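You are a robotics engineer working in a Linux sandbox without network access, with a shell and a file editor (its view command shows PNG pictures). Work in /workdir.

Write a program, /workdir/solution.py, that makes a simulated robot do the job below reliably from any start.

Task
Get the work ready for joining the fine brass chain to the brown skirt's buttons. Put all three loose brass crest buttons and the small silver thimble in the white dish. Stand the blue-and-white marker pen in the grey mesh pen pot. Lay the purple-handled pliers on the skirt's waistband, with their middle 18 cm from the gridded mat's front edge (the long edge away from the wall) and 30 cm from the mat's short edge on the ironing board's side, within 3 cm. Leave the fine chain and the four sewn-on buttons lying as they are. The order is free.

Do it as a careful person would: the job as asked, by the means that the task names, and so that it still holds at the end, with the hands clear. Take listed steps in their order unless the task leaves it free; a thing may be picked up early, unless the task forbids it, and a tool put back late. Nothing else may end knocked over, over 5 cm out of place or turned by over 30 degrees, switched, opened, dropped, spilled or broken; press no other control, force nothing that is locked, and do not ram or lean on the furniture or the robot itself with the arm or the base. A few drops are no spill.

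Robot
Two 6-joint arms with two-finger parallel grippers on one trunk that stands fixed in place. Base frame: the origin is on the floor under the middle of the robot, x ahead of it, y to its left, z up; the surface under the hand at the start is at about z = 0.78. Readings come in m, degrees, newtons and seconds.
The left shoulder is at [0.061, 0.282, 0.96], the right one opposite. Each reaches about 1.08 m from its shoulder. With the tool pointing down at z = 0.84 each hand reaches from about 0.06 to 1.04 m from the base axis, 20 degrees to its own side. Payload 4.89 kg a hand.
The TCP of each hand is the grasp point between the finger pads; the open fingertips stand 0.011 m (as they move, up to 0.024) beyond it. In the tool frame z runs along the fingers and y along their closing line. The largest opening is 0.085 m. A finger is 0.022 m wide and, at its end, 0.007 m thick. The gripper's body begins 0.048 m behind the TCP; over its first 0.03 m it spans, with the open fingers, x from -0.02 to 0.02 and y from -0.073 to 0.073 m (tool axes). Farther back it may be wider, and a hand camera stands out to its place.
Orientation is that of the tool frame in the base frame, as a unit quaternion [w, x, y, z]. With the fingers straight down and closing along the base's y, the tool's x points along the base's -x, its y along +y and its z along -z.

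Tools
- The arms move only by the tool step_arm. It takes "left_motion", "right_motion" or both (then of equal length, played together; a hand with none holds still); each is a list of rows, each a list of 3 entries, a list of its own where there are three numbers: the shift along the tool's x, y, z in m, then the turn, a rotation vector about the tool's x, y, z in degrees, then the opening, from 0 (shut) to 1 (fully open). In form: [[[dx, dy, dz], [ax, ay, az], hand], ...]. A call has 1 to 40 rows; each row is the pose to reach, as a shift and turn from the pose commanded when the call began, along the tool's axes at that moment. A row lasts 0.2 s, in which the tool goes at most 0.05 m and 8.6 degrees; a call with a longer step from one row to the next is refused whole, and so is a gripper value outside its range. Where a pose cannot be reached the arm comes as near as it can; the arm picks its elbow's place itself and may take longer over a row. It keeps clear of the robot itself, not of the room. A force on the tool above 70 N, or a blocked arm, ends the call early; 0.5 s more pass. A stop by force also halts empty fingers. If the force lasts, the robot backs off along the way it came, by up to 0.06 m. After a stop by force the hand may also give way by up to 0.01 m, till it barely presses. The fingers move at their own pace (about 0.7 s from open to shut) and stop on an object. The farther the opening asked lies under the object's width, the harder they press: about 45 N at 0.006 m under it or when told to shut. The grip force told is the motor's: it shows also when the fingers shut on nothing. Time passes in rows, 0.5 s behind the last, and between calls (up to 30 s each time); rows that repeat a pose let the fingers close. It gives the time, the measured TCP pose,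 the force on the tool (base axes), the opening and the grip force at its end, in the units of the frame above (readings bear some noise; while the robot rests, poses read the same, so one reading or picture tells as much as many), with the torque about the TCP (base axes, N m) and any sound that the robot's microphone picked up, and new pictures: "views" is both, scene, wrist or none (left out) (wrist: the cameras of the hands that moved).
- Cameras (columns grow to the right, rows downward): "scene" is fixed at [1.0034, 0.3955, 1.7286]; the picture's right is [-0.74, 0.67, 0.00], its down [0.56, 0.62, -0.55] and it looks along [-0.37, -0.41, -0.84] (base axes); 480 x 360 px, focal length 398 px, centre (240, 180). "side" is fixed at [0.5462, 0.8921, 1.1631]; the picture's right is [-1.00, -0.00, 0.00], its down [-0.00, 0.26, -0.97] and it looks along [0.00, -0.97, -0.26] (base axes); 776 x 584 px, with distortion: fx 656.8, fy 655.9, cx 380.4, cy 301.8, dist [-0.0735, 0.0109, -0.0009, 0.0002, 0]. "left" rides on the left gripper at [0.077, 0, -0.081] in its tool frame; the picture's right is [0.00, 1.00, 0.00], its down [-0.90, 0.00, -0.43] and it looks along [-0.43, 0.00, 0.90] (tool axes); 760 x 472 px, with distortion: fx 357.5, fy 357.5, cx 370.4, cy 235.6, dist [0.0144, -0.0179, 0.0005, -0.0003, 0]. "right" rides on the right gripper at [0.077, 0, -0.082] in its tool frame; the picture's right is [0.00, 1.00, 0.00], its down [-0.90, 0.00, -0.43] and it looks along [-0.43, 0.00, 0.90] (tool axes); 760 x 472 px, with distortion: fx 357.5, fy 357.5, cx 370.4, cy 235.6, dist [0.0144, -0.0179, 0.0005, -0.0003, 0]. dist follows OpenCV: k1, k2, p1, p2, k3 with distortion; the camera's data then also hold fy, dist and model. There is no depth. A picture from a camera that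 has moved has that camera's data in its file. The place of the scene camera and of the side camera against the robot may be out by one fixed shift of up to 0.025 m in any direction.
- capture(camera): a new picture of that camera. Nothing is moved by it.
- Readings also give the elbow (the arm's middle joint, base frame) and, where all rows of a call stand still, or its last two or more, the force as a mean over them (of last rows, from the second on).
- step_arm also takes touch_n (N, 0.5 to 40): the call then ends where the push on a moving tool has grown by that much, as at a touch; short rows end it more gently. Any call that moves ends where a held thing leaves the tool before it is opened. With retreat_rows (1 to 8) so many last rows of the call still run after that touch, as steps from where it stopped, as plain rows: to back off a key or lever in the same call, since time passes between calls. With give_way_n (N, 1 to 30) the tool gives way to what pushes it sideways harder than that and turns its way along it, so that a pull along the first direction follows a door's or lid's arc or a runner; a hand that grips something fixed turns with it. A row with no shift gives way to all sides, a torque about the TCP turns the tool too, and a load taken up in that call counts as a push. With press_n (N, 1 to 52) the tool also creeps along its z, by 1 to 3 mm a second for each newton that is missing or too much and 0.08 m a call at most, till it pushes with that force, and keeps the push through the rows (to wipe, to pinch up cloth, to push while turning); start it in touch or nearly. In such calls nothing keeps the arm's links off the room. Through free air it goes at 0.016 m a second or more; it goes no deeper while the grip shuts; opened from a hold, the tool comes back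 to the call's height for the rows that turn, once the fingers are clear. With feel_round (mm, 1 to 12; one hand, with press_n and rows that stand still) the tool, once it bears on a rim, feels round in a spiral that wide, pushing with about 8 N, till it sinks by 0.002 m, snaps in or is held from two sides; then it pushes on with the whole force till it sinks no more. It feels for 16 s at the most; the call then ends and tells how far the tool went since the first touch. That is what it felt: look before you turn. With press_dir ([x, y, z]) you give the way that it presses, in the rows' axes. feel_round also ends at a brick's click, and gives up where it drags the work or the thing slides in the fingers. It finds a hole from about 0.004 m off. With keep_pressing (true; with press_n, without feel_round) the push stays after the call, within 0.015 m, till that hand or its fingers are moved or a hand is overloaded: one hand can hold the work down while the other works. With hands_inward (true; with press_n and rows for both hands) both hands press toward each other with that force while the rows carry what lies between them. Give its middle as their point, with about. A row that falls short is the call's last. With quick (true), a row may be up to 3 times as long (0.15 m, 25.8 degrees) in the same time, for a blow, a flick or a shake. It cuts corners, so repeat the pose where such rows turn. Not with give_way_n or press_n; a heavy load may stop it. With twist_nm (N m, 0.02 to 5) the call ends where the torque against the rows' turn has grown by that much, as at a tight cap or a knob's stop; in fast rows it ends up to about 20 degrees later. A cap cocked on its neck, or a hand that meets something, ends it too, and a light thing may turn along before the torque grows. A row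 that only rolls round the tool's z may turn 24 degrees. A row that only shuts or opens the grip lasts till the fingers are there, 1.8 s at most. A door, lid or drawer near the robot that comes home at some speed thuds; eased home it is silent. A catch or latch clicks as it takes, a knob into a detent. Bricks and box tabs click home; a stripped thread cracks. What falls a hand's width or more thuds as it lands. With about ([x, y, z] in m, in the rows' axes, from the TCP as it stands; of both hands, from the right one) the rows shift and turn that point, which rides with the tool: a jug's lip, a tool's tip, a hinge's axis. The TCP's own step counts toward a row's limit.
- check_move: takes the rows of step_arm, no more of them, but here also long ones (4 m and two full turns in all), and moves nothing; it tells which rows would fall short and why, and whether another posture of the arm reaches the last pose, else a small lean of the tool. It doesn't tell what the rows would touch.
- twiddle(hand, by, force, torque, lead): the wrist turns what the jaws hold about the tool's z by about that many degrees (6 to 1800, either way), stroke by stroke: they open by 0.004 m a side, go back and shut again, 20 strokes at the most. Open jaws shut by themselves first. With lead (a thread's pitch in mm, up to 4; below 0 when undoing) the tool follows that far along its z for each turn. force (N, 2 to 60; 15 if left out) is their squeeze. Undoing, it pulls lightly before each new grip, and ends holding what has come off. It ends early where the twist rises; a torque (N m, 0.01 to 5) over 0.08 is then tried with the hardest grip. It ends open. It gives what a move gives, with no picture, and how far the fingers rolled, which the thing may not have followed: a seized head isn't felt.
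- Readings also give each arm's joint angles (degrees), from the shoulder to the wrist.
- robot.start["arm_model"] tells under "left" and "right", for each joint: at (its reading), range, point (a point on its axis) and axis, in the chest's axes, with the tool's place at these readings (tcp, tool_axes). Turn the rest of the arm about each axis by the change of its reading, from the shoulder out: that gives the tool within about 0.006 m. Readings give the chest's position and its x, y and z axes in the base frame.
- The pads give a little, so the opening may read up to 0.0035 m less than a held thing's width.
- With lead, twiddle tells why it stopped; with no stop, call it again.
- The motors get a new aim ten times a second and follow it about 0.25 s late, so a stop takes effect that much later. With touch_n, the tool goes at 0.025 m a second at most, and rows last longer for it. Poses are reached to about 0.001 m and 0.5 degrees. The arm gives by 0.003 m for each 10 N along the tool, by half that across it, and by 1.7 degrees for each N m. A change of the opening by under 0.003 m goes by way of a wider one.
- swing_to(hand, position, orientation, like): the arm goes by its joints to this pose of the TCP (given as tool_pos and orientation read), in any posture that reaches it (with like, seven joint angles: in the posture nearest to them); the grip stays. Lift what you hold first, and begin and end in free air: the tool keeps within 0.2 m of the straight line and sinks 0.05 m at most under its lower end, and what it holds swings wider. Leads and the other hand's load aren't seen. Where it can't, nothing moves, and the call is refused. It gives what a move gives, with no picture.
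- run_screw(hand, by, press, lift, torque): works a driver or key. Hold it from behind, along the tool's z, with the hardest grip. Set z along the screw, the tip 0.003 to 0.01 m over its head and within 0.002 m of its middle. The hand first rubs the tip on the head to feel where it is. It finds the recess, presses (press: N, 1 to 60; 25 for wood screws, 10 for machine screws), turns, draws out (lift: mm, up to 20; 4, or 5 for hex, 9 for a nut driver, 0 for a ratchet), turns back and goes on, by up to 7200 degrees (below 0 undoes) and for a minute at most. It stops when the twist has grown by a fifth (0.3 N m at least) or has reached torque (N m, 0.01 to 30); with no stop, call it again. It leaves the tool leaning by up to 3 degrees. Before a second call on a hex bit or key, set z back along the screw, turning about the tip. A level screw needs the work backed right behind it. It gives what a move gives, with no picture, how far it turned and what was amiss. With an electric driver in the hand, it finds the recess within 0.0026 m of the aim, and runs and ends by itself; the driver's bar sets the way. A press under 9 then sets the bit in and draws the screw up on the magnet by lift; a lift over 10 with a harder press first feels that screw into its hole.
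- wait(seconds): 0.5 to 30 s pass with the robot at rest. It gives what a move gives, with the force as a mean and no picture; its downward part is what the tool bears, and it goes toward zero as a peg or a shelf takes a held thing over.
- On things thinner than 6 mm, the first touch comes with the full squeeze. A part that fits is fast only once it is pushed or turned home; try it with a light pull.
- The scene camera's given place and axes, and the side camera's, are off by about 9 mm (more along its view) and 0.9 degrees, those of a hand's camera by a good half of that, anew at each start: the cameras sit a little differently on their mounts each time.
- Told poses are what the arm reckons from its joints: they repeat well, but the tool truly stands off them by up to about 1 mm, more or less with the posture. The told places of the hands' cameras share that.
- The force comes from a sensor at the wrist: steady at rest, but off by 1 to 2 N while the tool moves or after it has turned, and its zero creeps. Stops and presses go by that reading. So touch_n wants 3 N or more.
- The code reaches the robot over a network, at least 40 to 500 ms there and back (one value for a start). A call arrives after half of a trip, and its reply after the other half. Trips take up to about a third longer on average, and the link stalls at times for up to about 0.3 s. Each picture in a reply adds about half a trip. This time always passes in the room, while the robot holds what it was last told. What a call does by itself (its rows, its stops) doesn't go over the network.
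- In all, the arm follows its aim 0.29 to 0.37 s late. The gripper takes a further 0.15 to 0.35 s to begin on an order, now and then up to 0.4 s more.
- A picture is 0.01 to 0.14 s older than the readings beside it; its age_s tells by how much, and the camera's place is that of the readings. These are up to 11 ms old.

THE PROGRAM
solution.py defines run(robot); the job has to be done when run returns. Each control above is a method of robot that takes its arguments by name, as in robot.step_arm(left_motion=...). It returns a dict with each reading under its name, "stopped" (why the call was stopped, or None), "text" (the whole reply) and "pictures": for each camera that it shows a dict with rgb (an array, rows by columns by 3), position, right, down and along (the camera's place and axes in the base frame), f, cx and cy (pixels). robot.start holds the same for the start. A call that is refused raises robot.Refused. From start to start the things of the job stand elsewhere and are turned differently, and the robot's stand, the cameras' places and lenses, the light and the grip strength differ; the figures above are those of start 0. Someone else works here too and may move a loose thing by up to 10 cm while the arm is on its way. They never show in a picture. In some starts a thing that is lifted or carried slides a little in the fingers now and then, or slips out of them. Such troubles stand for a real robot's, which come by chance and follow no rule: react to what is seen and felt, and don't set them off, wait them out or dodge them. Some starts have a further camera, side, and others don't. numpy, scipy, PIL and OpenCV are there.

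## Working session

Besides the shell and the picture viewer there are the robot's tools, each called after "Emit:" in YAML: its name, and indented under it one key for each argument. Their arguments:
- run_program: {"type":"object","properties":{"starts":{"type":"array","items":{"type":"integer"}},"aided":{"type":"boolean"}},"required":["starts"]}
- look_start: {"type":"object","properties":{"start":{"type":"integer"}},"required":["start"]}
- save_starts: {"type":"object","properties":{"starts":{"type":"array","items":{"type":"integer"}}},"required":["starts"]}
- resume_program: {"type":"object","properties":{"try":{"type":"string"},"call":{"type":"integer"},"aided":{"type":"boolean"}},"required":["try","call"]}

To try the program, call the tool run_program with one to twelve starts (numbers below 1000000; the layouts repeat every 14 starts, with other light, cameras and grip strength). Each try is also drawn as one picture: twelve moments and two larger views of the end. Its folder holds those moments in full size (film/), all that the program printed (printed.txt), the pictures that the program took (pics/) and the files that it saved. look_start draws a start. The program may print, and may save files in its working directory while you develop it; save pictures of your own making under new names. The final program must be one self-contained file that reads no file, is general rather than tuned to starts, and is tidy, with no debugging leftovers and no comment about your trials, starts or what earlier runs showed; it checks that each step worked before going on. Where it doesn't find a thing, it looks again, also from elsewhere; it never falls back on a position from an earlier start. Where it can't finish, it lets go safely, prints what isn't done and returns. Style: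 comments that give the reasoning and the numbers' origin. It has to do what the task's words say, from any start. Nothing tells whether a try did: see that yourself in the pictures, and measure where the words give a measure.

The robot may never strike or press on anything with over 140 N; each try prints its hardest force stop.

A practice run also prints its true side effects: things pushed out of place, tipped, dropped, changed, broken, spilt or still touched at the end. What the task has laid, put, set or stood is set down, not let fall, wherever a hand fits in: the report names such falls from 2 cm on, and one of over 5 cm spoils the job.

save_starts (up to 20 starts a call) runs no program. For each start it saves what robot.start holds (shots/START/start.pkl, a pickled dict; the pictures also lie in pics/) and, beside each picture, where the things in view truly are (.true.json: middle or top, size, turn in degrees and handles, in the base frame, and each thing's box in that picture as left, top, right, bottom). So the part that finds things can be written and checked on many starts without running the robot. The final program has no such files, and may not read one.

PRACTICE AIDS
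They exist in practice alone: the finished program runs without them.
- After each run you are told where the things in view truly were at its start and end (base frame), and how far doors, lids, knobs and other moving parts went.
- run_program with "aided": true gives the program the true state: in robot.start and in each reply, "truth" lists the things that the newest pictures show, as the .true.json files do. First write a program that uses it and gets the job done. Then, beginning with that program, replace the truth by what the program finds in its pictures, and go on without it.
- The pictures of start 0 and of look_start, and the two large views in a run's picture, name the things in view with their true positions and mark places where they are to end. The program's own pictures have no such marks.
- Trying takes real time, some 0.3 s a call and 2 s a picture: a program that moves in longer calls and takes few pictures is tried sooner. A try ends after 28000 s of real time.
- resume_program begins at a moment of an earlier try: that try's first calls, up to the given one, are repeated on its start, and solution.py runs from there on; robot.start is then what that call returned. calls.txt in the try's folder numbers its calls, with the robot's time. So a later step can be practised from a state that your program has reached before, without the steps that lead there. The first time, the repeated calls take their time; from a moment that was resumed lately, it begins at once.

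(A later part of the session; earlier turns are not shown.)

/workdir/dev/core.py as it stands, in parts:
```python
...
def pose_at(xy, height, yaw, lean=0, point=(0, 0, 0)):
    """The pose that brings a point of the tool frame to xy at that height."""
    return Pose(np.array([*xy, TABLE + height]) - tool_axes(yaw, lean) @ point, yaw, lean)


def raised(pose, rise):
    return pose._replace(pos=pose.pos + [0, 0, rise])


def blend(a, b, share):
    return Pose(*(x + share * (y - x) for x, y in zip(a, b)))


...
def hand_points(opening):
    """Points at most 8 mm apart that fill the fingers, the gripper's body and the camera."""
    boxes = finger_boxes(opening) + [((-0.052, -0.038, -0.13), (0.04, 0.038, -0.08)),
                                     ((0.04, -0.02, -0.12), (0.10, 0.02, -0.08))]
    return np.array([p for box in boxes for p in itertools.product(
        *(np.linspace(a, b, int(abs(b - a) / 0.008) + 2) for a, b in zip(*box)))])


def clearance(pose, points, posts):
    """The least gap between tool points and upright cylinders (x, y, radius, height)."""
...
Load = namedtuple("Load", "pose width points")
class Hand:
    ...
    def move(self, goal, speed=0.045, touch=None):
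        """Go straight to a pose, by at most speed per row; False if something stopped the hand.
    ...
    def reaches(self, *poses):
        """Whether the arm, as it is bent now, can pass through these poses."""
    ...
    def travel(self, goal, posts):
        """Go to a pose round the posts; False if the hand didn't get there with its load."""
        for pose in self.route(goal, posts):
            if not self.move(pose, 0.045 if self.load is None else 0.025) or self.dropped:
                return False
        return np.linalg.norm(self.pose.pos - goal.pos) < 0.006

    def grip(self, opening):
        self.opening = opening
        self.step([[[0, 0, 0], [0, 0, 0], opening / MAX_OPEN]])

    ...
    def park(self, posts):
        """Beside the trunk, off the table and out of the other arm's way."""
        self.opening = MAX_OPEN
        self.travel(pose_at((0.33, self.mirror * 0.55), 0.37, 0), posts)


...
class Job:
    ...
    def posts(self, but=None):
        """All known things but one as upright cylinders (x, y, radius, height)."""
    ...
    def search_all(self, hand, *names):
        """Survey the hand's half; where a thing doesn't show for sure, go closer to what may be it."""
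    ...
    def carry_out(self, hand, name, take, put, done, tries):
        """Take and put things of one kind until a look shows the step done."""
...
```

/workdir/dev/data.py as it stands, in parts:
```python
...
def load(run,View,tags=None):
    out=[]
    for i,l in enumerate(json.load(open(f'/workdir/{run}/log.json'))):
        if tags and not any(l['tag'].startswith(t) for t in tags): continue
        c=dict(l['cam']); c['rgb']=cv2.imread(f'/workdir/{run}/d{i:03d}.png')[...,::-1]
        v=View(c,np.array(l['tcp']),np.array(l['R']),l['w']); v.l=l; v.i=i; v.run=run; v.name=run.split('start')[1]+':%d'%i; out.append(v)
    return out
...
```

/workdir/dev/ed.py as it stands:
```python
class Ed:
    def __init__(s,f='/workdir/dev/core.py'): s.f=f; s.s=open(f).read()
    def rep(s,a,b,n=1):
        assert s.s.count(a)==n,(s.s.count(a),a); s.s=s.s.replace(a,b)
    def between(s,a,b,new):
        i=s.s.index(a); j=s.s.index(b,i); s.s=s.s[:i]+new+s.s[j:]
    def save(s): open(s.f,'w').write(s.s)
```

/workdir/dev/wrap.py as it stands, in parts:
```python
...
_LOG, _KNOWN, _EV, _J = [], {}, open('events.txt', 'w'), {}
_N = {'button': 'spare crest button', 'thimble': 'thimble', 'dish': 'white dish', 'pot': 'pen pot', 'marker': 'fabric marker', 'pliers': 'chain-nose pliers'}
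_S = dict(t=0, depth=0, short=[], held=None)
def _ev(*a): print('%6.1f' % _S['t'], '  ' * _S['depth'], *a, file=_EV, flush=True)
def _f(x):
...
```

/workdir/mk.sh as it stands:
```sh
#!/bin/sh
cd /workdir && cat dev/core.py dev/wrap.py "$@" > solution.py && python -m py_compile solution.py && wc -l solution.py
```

Emit:
run_program:
  starts: [37,38,39,40,41,42,43,44,45,46,47,49]
  aided: true

```text
start 37: the program ran to its end; ended at 478 s after 232 calls; force stops 0; side effects: none; picture: runs/023_start37/film.png
truly, at the start (base frame, m): spare crest button middle [0.78, 0.25, 0.785], turned -70.0 degrees; white dish middle [0.508, 0.321, 0.79], turned -100.0 degrees; spare crest button middle [0.765, 0.21, 0.785], turned 40.0 degrees; spare crest button middle [0.835, 0.26, 0.785], turned -150.0 degrees; thimble middle [0.57, 0.436, 0.791], turned -6.0 degrees; fabric marker middle [0.609, -0.101, 0.789], turned 13.0 degrees; pen pot middle [0.586, -0.281, 0.829], turned 10.0 degrees; chain-nose pliers middle [0.599, 0.016, 0.784], turned 0.0 degrees; gathered skirt middle [0.992, -0.155, 0.786], its own corners [[0.848, -0.002, 0.789], [0.864, -0.311, 0.788], [1.247, -0.427, 0.783], [1.24, 0.106, 0.783]], 100% lying open; fine brass chain middle [0.918, -0.088, 0.788]; chain-nose pliers grip middle [0.597, 0.037, 0.783], turned to 17.0 degrees (shut 17.0, open 0.0)
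truly, at the end (base frame, m): spare crest button middle [0.507, 0.34, 0.787], turned -68.0 degrees; white dish middle [0.508, 0.321, 0.79], turned -100.0 degrees; spare crest button middle [0.507, 0.304, 0.787], turned 38.0 degrees; spare crest button middle [0.524, 0.32, 0.787], turned -150.0 degrees; thimble middle [0.49, 0.321, 0.795], turned -46.0 degrees; fabric marker middle [0.605, -0.282, 0.851], turned 1.0 degrees; pen pot middle [0.586, -0.281, 0.829], turned 10.0 degrees; chain-nose pliers middle [0.901, -0.3, 0.788], turned -80.0 degrees; gathered skirt middle [0.992, -0.155, 0.786], its own corners [[0.848, -0.002, 0.789], [0.864, -0.312, 0.786], [1.247, -0.427, 0.783], [1.24, 0.106, 0.783]], 100% lying open; fine brass chain middle [0.918, -0.088, 0.788]
truly, parts that move: chain-nose pliers grip turns from 17 (shut) to 0 (open) degrees: 17 at the start, -0 to 17 on the way, 16.7 at the end
All done and checked.
ALL ALL g+ dis+ g+ dis+ g+ dis+ BUT?+ !thimble near g+ dis+ THI?+ g+ pli+ PLI?+ g+ mar+ MAR?+ MAR?+ PLI?+ THI?+ BUT?+ t=477

start 38: the program ran to its end; ended at 422 s after 218 calls; force stops 0; side effects: none; picture: runs/023_start38/film.png
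truly, at the start (base frame, m): spare crest button middle [0.73, 0.25, 0.785], turned -70.0 degrees; white dish middle [0.519, 0.124, 0.79], turned 80.0 degrees; spare crest button middle [0.715, 0.21, 0.785], turned 40.0 degrees; spare crest button middle [0.785, 0.26, 0.785], turned -150.0 degrees; thimble middle [0.563, 0.281, 0.791], turned -158.0 degrees; fabric marker middle [0.626, -0.185, 0.789], turned -104.0 degrees; pen pot middle [0.436, -0.18, 0.829], turned -3.0 degrees; chain-nose pliers middle [0.571, -0.085, 0.784], turned 0.0 degrees; gathered skirt middle [0.942, -0.155, 0.786], its own corners [[0.798, -0.002, 0.789], [0.814, -0.311, 0.788], [1.197, -0.427, 0.783], [1.19, 0.106, 0.783]], 100% lying open; fine brass chain middle [0.868, -0.088, 0.788]; chain-nose pliers grip middle [0.569, -0.064, 0.783], turned to 17.0 degrees (shut 17.0, open 0.0)
truly, at the end (base frame, m): spare crest button middle [0.519, 0.11, 0.787], turned -68.0 degrees; white dish middle [0.519, 0.124, 0.79], turned 80.0 degrees; spare crest button middle [0.518, 0.141, 0.787], turned 39.0 degrees; spare crest button middle [0.533, 0.125, 0.787], turned -151.0 degrees; thimble middle [0.502, 0.126, 0.795], turned -157.0 degrees; fabric marker middle [0.455, -0.182, 0.851], turned -7.0 degrees; pen pot middle [0.436, -0.18, 0.829], turned -3.0 degrees; chain-nose pliers middle [0.85, -0.299, 0.788], turned -72.0 degrees; gathered skirt middle [0.942, -0.155, 0.786], its own corners [[0.798, -0.002, 0.789], [0.814, -0.312, 0.786], [1.197, -0.427, 0.783], [1.19, 0.106, 0.783]], 100% lying open; fine brass chain middle [0.868, -0.087, 0.788]
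truly, parts that move: chain-nose pliers grip turns from 17 (shut) to 0 (open) degrees: 17 at the start, -0 to 17.2 on the way, 17.2 at the end; ring side turns from 0 (shut) to -30 (open) degrees: 0 at the start, 0 to 0 on the way, 0 at the end; ring side turns from 0 (shut) to -30 (open) degrees: -0 at the start, -0 to -0 on the way, -0 at the end
All done and checked.
ALL ALL g+ dis+ g+ dis+ g+ dis+ BUT?+ g+ dis+ THI?+ g+ pli+ PLI?+ g+ mar+ MAR?+ MAR?+ PLI?+ THI?+ BUT?+ t=422

start 39: the program ran to its end; ended at 380 s after 230 calls; force stops 0; side effects: none; picture: runs/023_start39/film.png
truly, at the start (base frame, m): spare crest button middle [0.73, 0.2, 0.785], turned -70.0 degrees; white dish middle [0.543, 0.063, 0.79], turned -41.0 degrees; spare crest button middle [0.715, 0.16, 0.785], turned 40.0 degrees; spare crest button middle [0.785, 0.21, 0.785], turned -150.0 degrees; thimble middle [0.624, 0.184, 0.791], turned -34.0 degrees; fabric marker middle [0.598, -0.26, 0.789], turned 129.0 degrees; pen pot middle [0.616, -0.534, 0.829], turned -30.0 degrees; chain-nose pliers middle [0.62, -0.151, 0.784], turned 0.0 degrees; gathered skirt middle [0.942, -0.205, 0.786], its own corners [[0.798, -0.052, 0.789], [0.814, -0.362, 0.788], [1.197, -0.477, 0.783], [1.19, 0.055, 0.783]], 100% lying open; fine brass chain middle [0.868, -0.138, 0.788]; chain-nose pliers grip middle [0.618, -0.13, 0.783], turned to 17.0 degrees (shut 17.0, open 0.0)
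truly, at the end (base frame, m): spare crest button middle [0.541, 0.047, 0.787], turned -69.0 degrees; white dish middle [0.543, 0.063, 0.79], turned -41.0 degrees; spare crest button middle [0.557, 0.062, 0.787], turned 39.0 degrees; spare crest button middle [0.541, 0.079, 0.787], turned -155.0 degrees; thimble middle [0.524, 0.065, 0.795], turned -32.0 degrees; fabric marker middle [0.635, -0.537, 0.851], turned -7.0 degrees; pen pot middle [0.616, -0.534, 0.829], turned -30.0 degrees; chain-nose pliers middle [0.85, -0.348, 0.788], turned -81.0 degrees; gathered skirt middle [0.942, -0.205, 0.786], its own corners [[0.798, -0.052, 0.789], [0.814, -0.362, 0.786], [1.197, -0.477, 0.783], [1.19, 0.055, 0.783]], 100% lying open; fine brass chain middle [0.868, -0.138, 0.788]
truly, parts that move: chain-nose pliers grip turns from 17 (shut) to 0 (open) degrees: 17 at the start, 1.1 to 17 on the way, 16.2 at the end
All done and checked.
ALL ALL g- g+ dis+ g+ dis+ g+ dis+ BUT?+ g+ dis+ THI?+ g+ pli+ PLI?+ g+ mar+ MAR?+ MAR?+ PLI?+ THI?+ BUT?+ t=380

start 40: the program ran to its end; ended at 382 s after 217 calls; force stops 0; side effects: none; picture: runs/023_start40/film.png
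truly, at the start (base frame, m): spare crest button middle [0.73, 0.2, 0.785], turned -70.0 degrees; white dish middle [0.59, 0.092, 0.79], turned 21.0 degrees; spare crest button middle [0.715, 0.16, 0.785], turned 40.0 degrees; spare crest button middle [0.785, 0.21, 0.785], turned -150.0 degrees; thimble middle [0.531, 0.375, 0.791], turned 169.0 degrees; fabric marker middle [0.481, -0.229, 0.789], turned 13.0 degrees; pen pot middle [0.548, -0.496, 0.829], turned 68.0 degrees; chain-nose pliers middle [0.59, -0.103, 0.784], turned 0.0 degrees; gathered skirt middle [0.942, -0.205, 0.786], its own corners [[0.798, -0.052, 0.789], [0.814, -0.362, 0.788], [1.197, -0.477, 0.783], [1.19, 0.055, 0.783]], 100% lying open; fine brass chain middle [0.868, -0.138, 0.788]; chain-nose pliers grip middle [0.588, -0.082, 0.783], turned to 17.0 degrees (shut 17.0, open 0.0)
truly, at the end (base frame, m): spare crest button middle [0.588, 0.077, 0.787], turned -70.0 degrees; white dish middle [0.59, 0.092, 0.79], turned 21.0 degrees; spare crest button middle [0.604, 0.092, 0.787], turned 38.0 degrees; spare crest button middle [0.589, 0.109, 0.787], turned -148.0 degrees; thimble middle [0.572, 0.092, 0.795], turned 170.0 degrees; fabric marker middle [0.567, -0.496, 0.851], turned 1.0 degrees; pen pot middle [0.548, -0.496, 0.829], turned 68.0 degrees; chain-nose pliers middle [0.851, -0.349, 0.788], turned -79.0 degrees; gathered skirt middle [0.942, -0.205, 0.786], its own corners [[0.798, -0.052, 0.789], [0.814, -0.362, 0.786], [1.197, -0.477, 0.783], [1.19, 0.055, 0.783]], 100% lying open; fine brass chain middle [0.868, -0.138, 0.788]
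truly, parts that move: chain-nose pliers grip turns from 17 (shut) to 0 (open) degrees: 17 at the start, -0 to 17.1 on the way, 17.1 at the end; ring side turns from 0 (shut) to -30 (open) degrees: -0 at the start, -0 to -0 on the way, -0 at the end; ring side turns from 0 (shut) to -30 (open) degrees: 0 at the start, 0 to 0 on the way, 0 at the end
All done and checked.
ALL ALL g+ dis+ g+ dis+ g+ dis+ BUT?+ g+ dis+ THI?+ g+ pli+ PLI?+ g+ mar+ MAR?+ MAR?+ PLI?+ THI?+ BUT?+ t=381

start 41: the program ran to its end; ended at 367 s after 232 calls; force stops 0; side effects: none; picture: runs/023_start41/film.png
truly, at the start (base frame, m): spare crest button middle [0.78, 0.3, 0.785], turned -70.0 degrees; white dish middle [0.603, 0.15, 0.79], turned 139.0 degrees; spare crest button middle [0.765, 0.26, 0.785], turned 40.0 degrees; spare crest button middle [0.835, 0.31, 0.785], turned -150.0 degrees; thimble middle [0.476, 0.35, 0.791], turned 102.0 degrees; fabric marker middle [0.576, -0.128, 0.789], turned -4.0 degrees; pen pot middle [0.546, -0.216, 0.829], turned -37.0 degrees; chain-nose pliers middle [0.584, 0.003, 0.784], turned 0.0 degrees; gathered skirt middle [0.992, -0.105, 0.786], its own corners [[0.848, 0.048, 0.789], [0.864, -0.261, 0.788], [1.247, -0.377, 0.783], [1.24, 0.156, 0.783]], 100% lying open; fine brass chain middle [0.918, -0.038, 0.788]; chain-nose pliers grip middle [0.582, 0.024, 0.783], turned to 17.0 degrees (shut 17.0, open 0.0)
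truly, at the end (base frame, m): spare crest button middle [0.618, 0.152, 0.787], turned -70.0 degrees; white dish middle [0.603, 0.15, 0.79], turned 139.0 degrees; spare crest button middle [0.601, 0.167, 0.787], turned 40.0 degrees; spare crest button middle [0.601, 0.134, 0.787], turned -149.0 degrees; thimble middle [0.583, 0.152, 0.795], turned 45.0 degrees; fabric marker middle [0.565, -0.218, 0.851], turned 2.0 degrees; pen pot middle [0.546, -0.216, 0.829], turned -37.0 degrees; chain-nose pliers middle [0.9, -0.251, 0.788], turned -80.0 degrees; gathered skirt middle [0.992, -0.105, 0.786], its own corners [[0.848, 0.048, 0.789], [0.864, -0.262, 0.786], [1.247, -0.377, 0.783], [1.24, 0.156, 0.783]], 100% lying open; fine brass chain middle [0.918, -0.038, 0.788]
truly, parts that move: chain-nose pliers grip turns from 17 (shut) to 0 (open) degrees: 17 at the start, 2.9 to 17.6 on the way, 17.6 at the end; ring side turns from 0 (shut) to -30 (open) degrees: -0 at the start, -0 to -0 on the way, -0 at the end; ring side turns from 0 (shut) to -30 (open) degrees: 0 at the start, 0 to 0 on the way, 0 at the end; ring side turns from 0 (shut) to -30 (open) degrees: 0 at the start, 0 to 0 on the way, 0 at the end
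All done and checked.
ALL ALL g+ dis+ g+ dis+ g+ dis+ BUT?+ near g+ dis+ THI?+ g+ pli+ PLI?+ g+ mar+ MAR?+ MAR?+ PLI?+ THI?+ BUT?+ t=367

start 42: the program ran to its end; ended at 368 s after 217 calls; force stops 0; side effects: none; picture: runs/023_start42/film.png
truly, at the start (base frame, m): spare crest button middle [0.78, 0.25, 0.785], turned -70.0 degrees; white dish middle [0.584, 0.264, 0.79], turned -30.0 degrees; spare crest button middle [0.765, 0.21, 0.785], turned 40.0 degrees; spare crest button middle [0.835, 0.26, 0.785], turned -150.0 degrees; thimble middle [0.462, 0.194, 0.791], turned 130.0 degrees; fabric marker middle [0.515, -0.025, 0.789], turned -100.0 degrees; pen pot middle [0.643, -0.245, 0.829], turned -22.0 degrees; chain-nose pliers middle [0.665, -0.095, 0.784], turned 0.0 degrees; gathered skirt middle [0.992, -0.155, 0.786], its own corners [[0.848, -0.002, 0.789], [0.864, -0.312, 0.788], [1.247, -0.427, 0.783], [1.24, 0.105, 0.783]], 100% lying open; fine brass chain middle [0.918, -0.088, 0.788]
truly, at the end (base frame, m): spare crest button middle [0.586, 0.251, 0.787], turned -66.0 degrees; white dish middle [0.584, 0.264, 0.79], turned -30.0 degrees; spare crest button middle [0.58, 0.28, 0.787], turned 38.0 degrees; spare crest button middle [0.565, 0.265, 0.787], turned -151.0 degrees; thimble middle [0.6, 0.265, 0.795], turned 132.0 degrees; fabric marker middle [0.663, -0.246, 0.851], turned 2.0 degrees; pen pot middle [0.643, -0.245, 0.829], turned -22.0 degrees; chain-nose pliers middle [0.901, -0.301, 0.788], turned -80.0 degrees; gathered skirt middle [0.992, -0.155, 0.786], its own corners [[0.848, -0.002, 0.789], [0.864, -0.312, 0.786], [1.247, -0.427, 0.783], [1.24, 0.105, 0.783]], 100% lying open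; fine brass chain middle [0.918, -0.088, 0.788]
truly, parts that move: chain-nose pliers grip turns from 17 (shut) to 0 (open) degrees: 17 at the start, -0 to 17.5 on the way, 17.5 at the end; ring side turns from 0 (shut) to -30 (open) degrees: -0 at the start, -0 to -0 on the way, -0 at the end
All done and checked.
ALL ALL g+ dis+ g+ dis+ STOP(stopped in row 1 (left) g+ dis+ BUT?+ g+ dis+ THI?+ g+ pli+ PLI?+ g+ mar+ MAR?+ MAR?+ PLI?+ THI?+ BUT?+ t=368

start 43: the program ran to its end; ended at 414 s after 237 calls; force stops 0; side effects: none; picture: runs/023_start43/film.png
truly, at the start (base frame, m): spare crest button middle [0.78, 0.3, 0.785], turned -70.0 degrees; white dish middle [0.503, 0.199, 0.79], turned -10.0 degrees; spare crest button middle [0.765, 0.26, 0.785], turned 40.0 degrees; spare crest button middle [0.835, 0.31, 0.785], turned -150.0 degrees; thimble middle [0.652, 0.219, 0.791], turned -45.0 degrees; fabric marker middle [0.52, -0.059, 0.789], turned 54.0 degrees; pen pot middle [0.62, -0.459, 0.829], turned -53.0 degrees; chain-nose pliers middle [0.662, 0.099, 0.784], turned 0.0 degrees; gathered skirt middle [0.992, -0.105, 0.786], its own corners [[0.848, 0.048, 0.789], [0.864, -0.262, 0.788], [1.247, -0.377, 0.783], [1.24, 0.155, 0.783]], 100% lying open; fine brass chain middle [0.918, -0.038, 0.788]; chain-nose pliers grip middle [0.66, 0.12, 0.783], turned to 17.0 degrees (shut 17.0, open 0.0)
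truly, at the end (base frame, m): spare crest button middle [0.501, 0.217, 0.787], turned -69.0 degrees; white dish middle [0.503, 0.199, 0.79], turned -10.0 degrees; spare crest button middle [0.5, 0.182, 0.787], turned 40.0 degrees; spare crest button middle [0.518, 0.199, 0.787], turned -150.0 degrees; thimble middle [0.485, 0.2, 0.795], turned -97.0 degrees; fabric marker middle [0.639, -0.46, 0.851], turned 1.0 degrees; pen pot middle [0.62, -0.459, 0.829], turned -53.0 degrees; chain-nose pliers middle [0.9, -0.25, 0.788], turned -80.0 degrees; gathered skirt middle [0.992, -0.105, 0.786], its own corners [[0.848, 0.048, 0.789], [0.864, -0.262, 0.786], [1.247, -0.377, 0.783], [1.24, 0.155, 0.783]], 100% lying open; fine brass chain middle [0.918, -0.038, 0.788]
truly, parts that move: chain-nose pliers grip turns from 17 (shut) to 0 (open) degrees: 17 at the start, -0 to 17 on the way, 17 at the end; ring side turns from 0 (shut) to -30 (open) degrees: 0 at the start, 0 to 0 on the way, 0 at the end; ring side turns from 0 (shut) to -30 (open) degrees: -0 at the start, -0 to -0 on the way, -0 at the end; ring side turns from 0 (shut) to -30 (open) degrees: 0 at the start, 0 to 0 on the way, 0 at the end; ring side turns from 0 (shut) to -30 (open) degrees: -0 at the start, -0 to -0 on the way, -0 at the end; ring side turns from 0 (shut) to -30 (open) degrees: 0 at the start, 0 to 0 on the way, 0 at the end
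All done and checked.
ALL ALL g+ dis+ g+ dis+ g+ dis+ BUT?+ !thimble near g+ dis+ THI?+ g+ pli+ PLI?+ g+ mar+ MAR?+ MAR?+ PLI?+ THI?+ BUT?+ t=414

start 44: the program ran to its end; ended at 383 s after 218 calls; force stops 0; side effects: none; picture: runs/023_start44/film.png
truly, at the start (base frame, m): spare crest button middle [0.78, 0.25, 0.785], turned -70.0 degrees; white dish middle [0.513, 0.36, 0.79], turned -97.0 degrees; spare crest button middle [0.765, 0.21, 0.785], turned 40.0 degrees; spare crest button middle [0.835, 0.26, 0.785], turned -150.0 degrees; thimble middle [0.529, 0.531, 0.791], turned 100.0 degrees; fabric marker middle [0.57, -0.13, 0.789], turned 161.0 degrees; pen pot middle [0.621, -0.417, 0.829], turned 144.0 degrees; chain-nose pliers middle [0.62, 0.073, 0.784], turned 0.0 degrees; gathered skirt middle [0.992, -0.155, 0.786], its own corners [[0.848, -0.002, 0.789], [0.864, -0.311, 0.788], [1.247, -0.427, 0.783], [1.24, 0.106, 0.783]], 100% lying open; fine brass chain middle [0.918, -0.088, 0.788]
truly, at the end (base frame, m): spare crest button middle [0.513, 0.345, 0.787], turned -69.0 degrees; white dish middle [0.513, 0.36, 0.79], turned -97.0 degrees; spare crest button middle [0.513, 0.375, 0.787], turned 40.0 degrees; spare crest button middle [0.529, 0.359, 0.787], turned -150.0 degrees; thimble middle [0.494, 0.36, 0.795], turned 99.0 degrees; fabric marker middle [0.641, -0.418, 0.851], turned -1.0 degrees; pen pot middle [0.621, -0.417, 0.829], turned 144.0 degrees; chain-nose pliers middle [0.901, -0.3, 0.788], turned -79.0 degrees; gathered skirt middle [0.992, -0.155, 0.786], its own corners [[0.848, -0.002, 0.789], [0.864, -0.312, 0.786], [1.247, -0.427, 0.783], [1.24, 0.106, 0.783]], 100% lying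 open; fine brass chain middle [0.918, -0.088, 0.788]
truly, parts that move: chain-nose pliers grip turns from 17 (shut) to 0 (open) degrees: 17 at the start, 9.4 to 17.8 on the way, 17.8 at the end
All done and checked.
ALL ALL g+ dis+ g+ dis+ g+ dis+ BUT?+ g+ dis+ THI?+ g+ pli+ PLI?+ g+ mar+ MAR?+ MAR?+ PLI?+ THI?+ BUT?+ t=383

start 45: the program ran to its end; ended at 410 s after 232 calls; force stops 0; side effects: none; picture: runs/023_start45/film.png
truly, at the start (base frame, m): spare crest button middle [0.78, 0.3, 0.785], turned -70.0 degrees; white dish middle [0.554, 0.273, 0.79], turned -140.0 degrees; spare crest button middle [0.765, 0.26, 0.785], turned 40.0 degrees; spare crest button middle [0.835, 0.31, 0.785], turned -150.0 degrees; thimble middle [0.688, 0.483, 0.791], turned 101.0 degrees; fabric marker middle [0.579, -0.11, 0.789], turned 170.0 degrees; pen pot middle [0.512, -0.369, 0.829], turned -10.0 degrees; chain-nose pliers middle [0.628, -0.002, 0.784], turned 0.0 degrees; gathered skirt middle [0.992, -0.105, 0.786], its own corners [[0.848, 0.048, 0.789], [0.864, -0.261, 0.788], [1.247, -0.377, 0.783], [1.24, 0.156, 0.783]], 100% lying open; fine brass chain middle [0.918, -0.038, 0.788]; chain-nose pliers grip middle [0.626, 0.019, 0.783], turned to 17.0 degrees (shut 17.0, open 0.0)
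truly, at the end (base frame, m): spare crest button middle [0.552, 0.258, 0.787], turned -70.0 degrees; white dish middle [0.554, 0.273, 0.79], turned -140.0 degrees; spare crest button middle [0.552, 0.289, 0.787], turned 40.0 degrees; spare crest button middle [0.536, 0.272, 0.787], turned -150.0 degrees; thimble middle [0.57, 0.274, 0.795], turned 65.0 degrees; fabric marker middle [0.531, -0.371, 0.851], turned 0.0 degrees; pen pot middle [0.512, -0.369, 0.829], turned -9.0 degrees; chain-nose pliers middle [0.901, -0.251, 0.788], turned -80.0 degrees; gathered skirt middle [0.992, -0.105, 0.786], its own corners [[0.848, 0.048, 0.789], [0.864, -0.262, 0.786], [1.247, -0.377, 0.783], [1.24, 0.156, 0.783]], 100% lying open; fine brass chain middle [0.918, -0.038, 0.788]
truly, parts that move: chain-nose pliers grip turns from 17 (shut) to 0 (open) degrees: 17 at the start, -0 to 17.5 on the way, 17.5 at the end; ring side turns from 0 (shut) to -30 (open) degrees: 0 at the start, 0 to 0 on the way, 0 at the end; ring side turns from 0 (shut) to -30 (open) degrees: -0 at the start, -0 to -0 on the way, -0 at the end; ring side turns from 0 (shut) to -30 (open) degrees: 0 at the start, 0 to 0 on the way, 0 at the end; ring side turns from 0 (shut) to -30 (open) degrees: 0 at the start, 0 to 0 on the way, 0 at the end
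All done and checked.
ALL ALL g+ dis+ g+ dis+ g+ dis+ BUT?+ near g+ dis+ THI?+ g+ pli+ PLI?+ g+ mar+ MAR?+ MAR?+ PLI?+ THI?+ BUT?+ t=410

start 46: the program ran to its end; ended at 352 s after 218 calls; force stops 0; side effects: none; picture: runs/023_start46/film.png
truly, at the start (base frame, m): spare crest button middle [0.78, 0.25, 0.785], turned -70.0 degrees; white dish middle [0.62, 0.301, 0.79], turned 178.0 degrees; spare crest button middle [0.765, 0.21, 0.785], turned 40.0 degrees; spare crest button middle [0.835, 0.26, 0.785], turned -150.0 degrees; thimble middle [0.594, 0.074, 0.791], turned -11.0 degrees; fabric marker middle [0.542, -0.274, 0.789], turned -67.0 degrees; pen pot middle [0.647, -0.32, 0.829], turned -101.0 degrees; chain-nose pliers middle [0.636, -0.055, 0.784], turned 0.0 degrees; gathered skirt middle [0.992, -0.155, 0.786], its own corners [[0.848, -0.002, 0.789], [0.864, -0.312, 0.788], [1.247, -0.427, 0.783], [1.24, 0.105, 0.783]], 100% lying open; fine brass chain middle [0.918, -0.088, 0.788]; chain-nose pliers grip middle [0.634, -0.034, 0.783], turned to 17.0 degrees (shut 17.0, open 0.0)
truly, at the end (base frame, m): spare crest button middle [0.619, 0.287, 0.787], turned -68.0 degrees; white dish middle [0.62, 0.301, 0.79], turned 178.0 degrees; spare crest button middle [0.62, 0.316, 0.787], turned 39.0 degrees; spare crest button middle [0.634, 0.301, 0.787], turned -150.0 degrees; thimble middle [0.602, 0.302, 0.795], turned -10.0 degrees; fabric marker middle [0.668, -0.319, 0.852], turned 179.0 degrees; pen pot middle [0.647, -0.32, 0.829], turned -101.0 degrees; chain-nose pliers middle [0.902, -0.299, 0.788], turned -80.0 degrees; gathered skirt middle [0.992, -0.155, 0.786], its own corners [[0.848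, -0.002, 0.789], [0.864, -0.312, 0.786], [1.247, -0.427, 0.783], [1.24, 0.105, 0.783]], 100% lying open; fine brass chain middle [0.918, -0.088, 0.788]
truly, parts that move: chain-nose pliers grip turns from 17 (shut) to 0 (open) degrees: 17 at the start, -0 to 17.4 on the way, 17.4 at the end; ring side turns from 0 (shut) to -30 (open) degrees: -0 at the start, -0 to -0 on the way, -0 at the end
All done and checked.
ALL ALL g+ dis+ g+ dis+ g+ dis+ BUT?+ g+ dis+ THI?+ g+ pli+ PLI?+ g+ mar+ MAR?+ MAR?+ PLI?+ THI?+ BUT?+ t=352

start 47: the program ran to its end; ended at 436 s after 272 calls; force stops 0; side effects: none; picture: runs/023_start47/film.png
truly, at the start (base frame, m): spare crest button middle [0.78, 0.25, 0.785], turned -70.0 degrees; white dish middle [0.51, 0.066, 0.79], turned 90.0 degrees; spare crest button middle [0.765, 0.21, 0.785], turned 40.0 degrees; spare crest button middle [0.835, 0.26, 0.785], turned -150.0 degrees; thimble middle [0.69, 0.234, 0.791], turned -143.0 degrees; fabric marker middle [0.688, -0.112, 0.789], turned 85.0 degrees; pen pot middle [0.611, -0.237, 0.829], turned -84.0 degrees; chain-nose pliers middle [0.656, 0.004, 0.784], turned 0.0 degrees; gathered skirt middle [0.992, -0.155, 0.786], its own corners [[0.848, -0.002, 0.789], [0.864, -0.311, 0.788], [1.247, -0.427, 0.783], [1.24, 0.106, 0.783]], 100% lying open; fine brass chain middle [0.918, -0.088, 0.788]; chain-nose pliers grip middle [0.654, 0.025, 0.783], turned to 17.0 degrees (shut 17.0, open 0.0)
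truly, at the end (base frame, m): spare crest button middle [0.509, 0.051, 0.787], turned -68.0 degrees; white dish middle [0.51, 0.066, 0.79], turned 90.0 degrees; spare crest button middle [0.509, 0.082, 0.787], turned 40.0 degrees; spare crest button middle [0.527, 0.066, 0.787], turned -147.0 degrees; thimble middle [0.492, 0.066, 0.795], turned -142.0 degrees; fabric marker middle [0.63, -0.239, 0.851], turned -2.0 degrees; pen pot middle [0.611, -0.237, 0.829], turned -84.0 degrees; chain-nose pliers middle [0.901, -0.3, 0.788], turned -80.0 degrees; gathered skirt middle [0.992, -0.155, 0.786], its own corners [[0.848, -0.002, 0.789], [0.864, -0.312, 0.786], [1.247, -0.427, 0.783], [1.24, 0.106, 0.783]], 100% lying open; fine brass chain middle [0.918, -0.088, 0.788]
truly, parts that move: chain-nose pliers grip turns from 17 (shut) to 0 (open) degrees: 17 at the start, -0 to 17.2 on the way, 17.2 at the end; ring side turns from 0 (shut) to -30 (open) degrees: -0 at the start, -0 to -0 on the way, -0 at the end
All done and checked.
ALL ALL g+ dis+ g+ dis+ g+ STOP(stopped in row 15 (lef) SHORT dis- back near BUT?- ALL g+ dis+ BUT?+ g+ dis+ THI?+ g+ pli+ PLI?+ g+ mar+ MAR?+ MAR?+ PLI?+ THI?+ BUT?+ t=436

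start 49: the program ran to its end; ended at 458 s after 265 calls; force stops 0; side effects: none; picture: runs/023_start49/film.png
truly, at the start (base frame, m): spare crest button middle [0.73, 0.25, 0.785], turned -70.0 degrees; white dish middle [0.532, 0.408, 0.79], turned -20.0 degrees; spare crest button middle [0.715, 0.21, 0.785], turned 40.0 degrees; spare crest button middle [0.785, 0.26, 0.785], turned -150.0 degrees; thimble middle [0.531, 0.496, 0.791], turned -155.0 degrees; fabric marker middle [0.472, 0.057, 0.789], turned 163.0 degrees; pen pot middle [0.513, -0.375, 0.829], turned -6.0 degrees; chain-nose pliers middle [0.603, -0.018, 0.784], turned 0.0 degrees; gathered skirt middle [0.942, -0.155, 0.786], its own corners [[0.798, -0.002, 0.789], [0.814, -0.311, 0.788], [1.197, -0.427, 0.783], [1.19, 0.106, 0.783]], 100% lying open; fine brass chain middle [0.868, -0.088, 0.788]; chain-nose pliers grip middle [0.601, 0.003, 0.783], turned to 17.0 degrees (shut 17.0, open 0.0)
truly, at the end (base frame, m): spare crest button middle [0.531, 0.392, 0.787], turned -69.0 degrees; white dish middle [0.532, 0.408, 0.79], turned -20.0 degrees; spare crest button middle [0.529, 0.424, 0.787], turned 40.0 degrees; spare crest button middle [0.546, 0.407, 0.787], turned -151.0 degrees; thimble middle [0.515, 0.409, 0.795], turned -111.0 degrees; fabric marker middle [0.532, -0.378, 0.851], turned -6.0 degrees; pen pot middle [0.513, -0.375, 0.829], turned -6.0 degrees; chain-nose pliers middle [0.852, -0.299, 0.788], turned -79.0 degrees; gathered skirt middle [0.942, -0.155, 0.786], its own corners [[0.798, -0.002, 0.789], [0.814, -0.312, 0.786], [1.197, -0.427, 0.783], [1.19, 0.106, 0.783]], 100% lying open; fine brass chain middle [0.868, -0.088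, 0.788]
truly, parts that move: chain-nose pliers grip turns from 17 (shut) to 0 (open) degrees: 17 at the start, -0 to 17.1 on the way, 17 at the end; ring side turns from 0 (shut) to -30 (open) degrees: -0 at the start, -0 to -0 on the way, -0 at the end; ring side turns from 0 (shut) to -30 (open) degrees: 0 at the start, 0 to 0 on the way, 0 at the end; ring side turns from 0 (shut) to -30 (open) degrees: -0 at the start, -0 to -0 on the way, -0 at the end
All done and checked.
ALL ALL g+ dis+ g+ dis+ g+ dis+ BUT?+ g+ dis+ THI?+ g- near g+ pli+ PLI?+ g+ STOP(stopped in row 11 (rig) drop mar- back near g+ mar+ MAR?+ MAR?+ PLI?+ THI?+ BUT?+ t=458
```

```bash
cd /workdir; R=runs/023_start; f(){ grep -v -E "^ *[0-9.]+ +(-> )?(note|confirm)" | sed 's/\[P(.*\]//; s/  */ /g' | cut -c1-170; }
echo 42; grep -B5 -A4 STOP ${R}42/events.txt | f
echo 47; grep -B8 -A32 STOP ${R}47/events.txt | f
echo 49; sed -n '/take_pliers/,/put_pliers/p' ${R}49/events.txt | head -30 | f;  grep -B3 -A16 STOP ${R}49/events.txt | f
for s in 41 45; do echo $s; grep -A8 "take_thimble l" ${R}$s/events.txt | head -9 | f; done; grep -h "TRUE spare" ${R}*/events.txt | sed 's/.*rel=//' | tr '\n' ' '
```

```text
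42
 191.2 find button v23 1 S(0.8350,0.2601,0|0.48)[0.0, 0.1]
 191.2 -> approach 
 191.2 TRUE spare crest button [0.835, 0.26, 0.785] -150.0 180 rel=-7
 191.2 take P(0.8350,0.2601,0.8035,23,0) 0.0027 [0.014 0.006 0] [0.0003 0.024] [[0.835 0.2601 0.782 ]]
 194.7 touch P(0.8348,0.2600,0.8059,23,-0)
 198.7 STOP stopped in row 1 (left hand): the held thing left the tool; the commanded pose is now the P(0.8346,0.2602,0.8095,23,0)
 201.5 -> take True w=0.0012
 201.5 -> take_button True 
 201.5 put_in_dish l button
47
 184.8 find button v23 1 S(0.8351,0.2596,0|0.45)[0.1, -0.4]
 184.8 -> approach 
 184.8 TRUE spare crest button [0.835, 0.26, 0.785] -150.0 180 rel=-9
 184.8 take P(0.8351,0.2596,0.8035,21,0) 0.0027 [0.014 0.006 0] [0.0003 0.024] [[0.8351 0.2596 0.782 ]]
 188.1 touch P(0.8354,0.2594,0.8050,21,0)
 193.1 -> take True w=0.0110
 193.1 -> take_button True 
 193.1 put_in_dish l button
 196.7 STOP stopped in row 15 (left hand): the held thing left the tool; the commanded pose is now the P(0.6491,0.1426,0.8143,21,0)
 196.7 travel failed P(0.5253,0.0659,0.8368,21,0) P(0.6491,0.1426,0.8143,21,0) w=0.0053
 196.7 -> put_in_dish False 
 196.7 put_back l
 201.3 set_down P(0.8357,0.2595,0.8088,21,0)
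 204.5 release 0.05
 207.6 -> release None w=0.0125
 207.6 -> set_down True w=0.0125
 207.6 -> put_back None 
 207.6 search_near l button [0.8361 0.2603]
 220.8 find button v26 3
 220.8 -> search_near None 
 220.8 buttons_done l
 220.8 look_in_dish l
 226.2 find dish v27 1 S(0.5096,0.0659,0|0.94)[-0.4, -0.1]
 226.2 find button v27 1 S(0.5096,0.0512,0|0.66)[0.6, 0.2] S(0.5092,0.0828,0|0.60)[0.2, 0.8]
 226.2 -> look_in_dish v27 
 226.2 -> buttons_done False 
 226.2 search_all l button
 257.2 find button v34 7 S(0.5087,0.0790,0|0.58)[-0.3, -3.0] S(0.5083,0.0487,0|0.54)[-0.7, -2.3] S(0.6627,0.1635,0|0.48)[-0.3, 0.5]
 257.2 -> search_all [v28 v29 v30 v31..] 
 257.2 take_button l S(0.6627,0.1635,0|0.48) 0
 257.2 approach l button S(0.6627,0.1635,0|0.48) 0.03 0.02
 265.6 find button v35 1 S(0.6629,0.1623,0|0.35)[-0.1, -0.7]
 265.6 -> approach 
 265.6 approach l button S(0.6629,0.1623,53|0.35) 0.03 0.02
 268.7 find button v36 1 S(0.6635,0.1623,0|0.37)[0.5, -0.7]
49
 270.3 take_pliers r S(0.6250,-0.0150,-10|0.79) 0
 270.3 approach r pliers S(0.6250,-0.0150,-10|0.79) 0.045 0.045
 278.6 find pliers v30 1 S(0.6260,-0.0150,-10|0.95)[23.0, 3.0]
 278.6 -> approach 
 278.6 TRUE chain-nose pliers [0.603, -0.018, 0.784] 0.0 0 rel=-10
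 278.6 take P(0.6171,-0.0134,0.8015,-10,0) 0.0025 [0.018] [0.0205 0.032] arr
 280.1 MOVED chain-nose pliers [0.603, -0.018, 0.784] -> [0.539, -0.06, 0.784] -36.0 0
 282.5 touch P(0.6168,-0.0137,0.8018,-10,0)
 282.5 MOVED chain-nose pliers [0.539, -0.06, 0.784] -> [0.522, -0.071, 0.783] -45.0 0
 287.8 -> take False w=0.0452
 287.8 -> take_pliers False 
 287.8 take_pliers r S(0.6260,-0.0150,-10|0.95) 1
 287.8 approach r pliers S(0.6260,-0.0150,-10|0.95) 0.038 0.045
 289.7 find pliers v31 1
 289.7 search_near r pliers [ 0.626 -0.015]
 303.5 find pliers v34 3 S(0.5430,-0.0830,-53|0.86)[21.0, -12.0]
 303.5 -> search_near None 
 303.5 -> approach None 
 303.5 -> take_pliers False 
 303.5 take_pliers r S(0.5430,-0.0830,-53|0.86) 2
 303.5 approach r pliers S(0.5430,-0.0830,-53|0.86) 0.045 0.045
 311.5 find pliers v35 1 S(0.5430,-0.0830,-53|0.85)[21.0, -12.0]
 311.5 -> approach 
 311.5 TRUE chain-nose pliers [0.522, -0.071, 0.783] -45.0 0 rel=-8
 311.5 take P(0.5376,-0.0758,0.8015,-53,0) 0.0025 [0.018] [0.0205 0.032] arr
 315.6 touch P(0.5373,-0.0761,0.8017,-53,0)
 320.6 -> take True w=0.0253
 320.6 -> take_pliers True 
 363.7 -> take True w=0.0199
 363.7 -> take_marker True 
 363.7 put_marker r marker
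 373.2 STOP stopped in row 11 (right hand): the held thing left the tool; the commanded pose is now th P(0.5139,-0.2894,1.0002,49,30)
 373.2 MOVED fabric marker [0.479, -0.329, 0.808] -> [0.479, -0.33, 0.789] 49.0 0
 373.2 travel failed P(0.5531,-0.4451,1.0000,0,0) P(0.5139,-0.2894,1.0002,49,30) w=0.0000
 373.2 -> put_marker False 
 373.2 put_back r
 373.2 release 0.02
 376.5 -> release None w=0.0199
 376.5 -> put_back None 
 376.5 search_near r marker [ 0.5201 -0.2817]
 391.6 find marker v40 3 S(0.4751,-0.3307,47|0.78)[-3.9, -0.7]
 391.6 -> search_near None 
 391.6 take_marker r S(0.4751,-0.3307,47|0.78) 0
 391.6 approach r marker S(0.4751,-0.3307,47|0.78) 0.04 0.04
 396.5 find marker v41 1 S(0.4751,-0.3317,48|0.77)[-3.9, -1.7]
 396.5 -> approach 
41
 209.9 take_thimble l S(0.4740,0.3507,0|0.60) 0
 209.9 approach l thimble S(0.4740,0.3507,0|0.60) 0.04 0.035
 216.5 MOVED thimble [0.476, 0.35, 0.791] -> [0.481, 0.28, 0.791] 90.0 0
 216.5 MOVED thimble [0.481, 0.28, 0.791] -> [0.482, 0.267, 0.791] 90.0 0
 216.5 find thimble v27 1
 216.5 search_near l thimble [0.474 0.3507]
 229.6 find thimble v30 3 S(0.4803,0.2683,0|0.73)[-1.7, 1.3] S(0.3619,0.2417,0|0.45)[-120.1, -25.3]
45
 230.7 take_thimble l S(0.6865,0.4819,0|0.56) 0
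 230.7 approach l thimble S(0.6865,0.4819,0|0.56) 0.04 0.035
 237.7 MOVED thimble [0.688, 0.483, 0.791] -> [0.653, 0.427, 0.791] 102.0 0
 237.7 MOVED thimble [0.653, 0.427, 0.791] -> [0.645, 0.414, 0.791] 102.0 0
 237.7 find thimble v27 1
 237.7 search_near l thimble [0.6865 0.4819]
 252.4 find thimble v30 3 S(0.6440,0.4141,0|0.63)[-1.0, 0.1]
11 -12 4 -4 11 -9 -34 -6 75 -15 4 3 -12 -1 10 6 -12 15 -7 8 -7 -7 -1 10 -6 4 10 -0 -7 10 0 3 14 -9 14 5 12 -6 
```

```bash
cd /workdir && python - <<'E'
import sys; sys.path.insert(0,'/workdir/dev')
from ed import Ed
e=Ed()
e.rep('''                self.load = Load(self.pose, widths[0], offsets @ self.axes)
''','''                least = max(widths[0], self.opening + 0.25 * (self.width - self.opening))
                self.load = Load(self.pose, least, offsets @ self.axes)
''')
e.save()
E
grep -h touch runs/023_start47/events.txt | head -5
cat > dev/x_fault.py <<'E'


_rng = np.random.default_rng(5)
def _fault(job, hand, name, height, lean):
    p = hand.pose; keep = hand.opening; pts = np.r_[hand_points(hand.width + .02), hand.load.points]
    for _ in range(200):
        xy = np.clip(p.pos[:2] + _rng.uniform(-.07, .07, 2), [0.52, 0.1], [0.80, 0.45])
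        q = pose_at(xy, height, np.clip(p.yaw, -60, 60), lean); flat = pose_at(xy, height, q.yaw, 0)
        if all(clearance(blend(flat, q, s), pts, job.posts()) > .015 for s in (0, .5, 1)) and hand.reaches(flat, q): break
    hand.travel(flat, job.posts()); hand.move(q)
    hand.grip(hand.width + 0.02); hand.move(raised(hand.pose, .03)); hand.grip(keep); hand.move(raised(flat, .03))
    T = min(_KNOWN[_N[name]], key=lambda t: np.linalg.norm(q.pos[:2] - t['centre'][:2]))
    _ev('FAULT', name, _f(q), T['centre'], T.get('yaw'), T.get('tilt')); _S['short'].append('[%s tilt %s]' % (name[:3], T.get('tilt')))
_left = {'button': 4, 'thimble': 4}
_put = Job.put_in_dish
def _put2(self, hand, name):
    if _left[name]:
        _left[name] -= 1; _fault(self, hand, name, 0.04, _rng.uniform(72, 80) if name == 'button' else _rng.uniform(45, 75)); return False
    return _put(self, hand, name)
def _run(robot):
    job = Job(robot); H = job.left; job.right.park([])
    job.search_all(H, 'dish', 'button', 'thimble', 'pliers', 'marker')
    print(job.carry_out(H, 'button', job.take_button, lambda h, n: _put2(job, h, n), job.buttons_done, 30),
          job.carry_out(H, 'thimble', job.take_thimble, lambda h, n: _put2(job, h, n), job.thimble_done, 14))
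E
./mk.sh dev/x_fault.py
```

```text
 118.1      touch P(0.7656,0.2105,0.8050,43,0)
 153.3      touch P(0.7798,0.2492,0.8050,-56,-0)
 188.1      touch P(0.8354,0.2594,0.8050,21,0)
 272.2      touch P(0.6637,0.1623,0.8028,45,0)
 304.5      touch P(0.6893,0.2327,0.8017,-0,-0)
1225 solution.py
```

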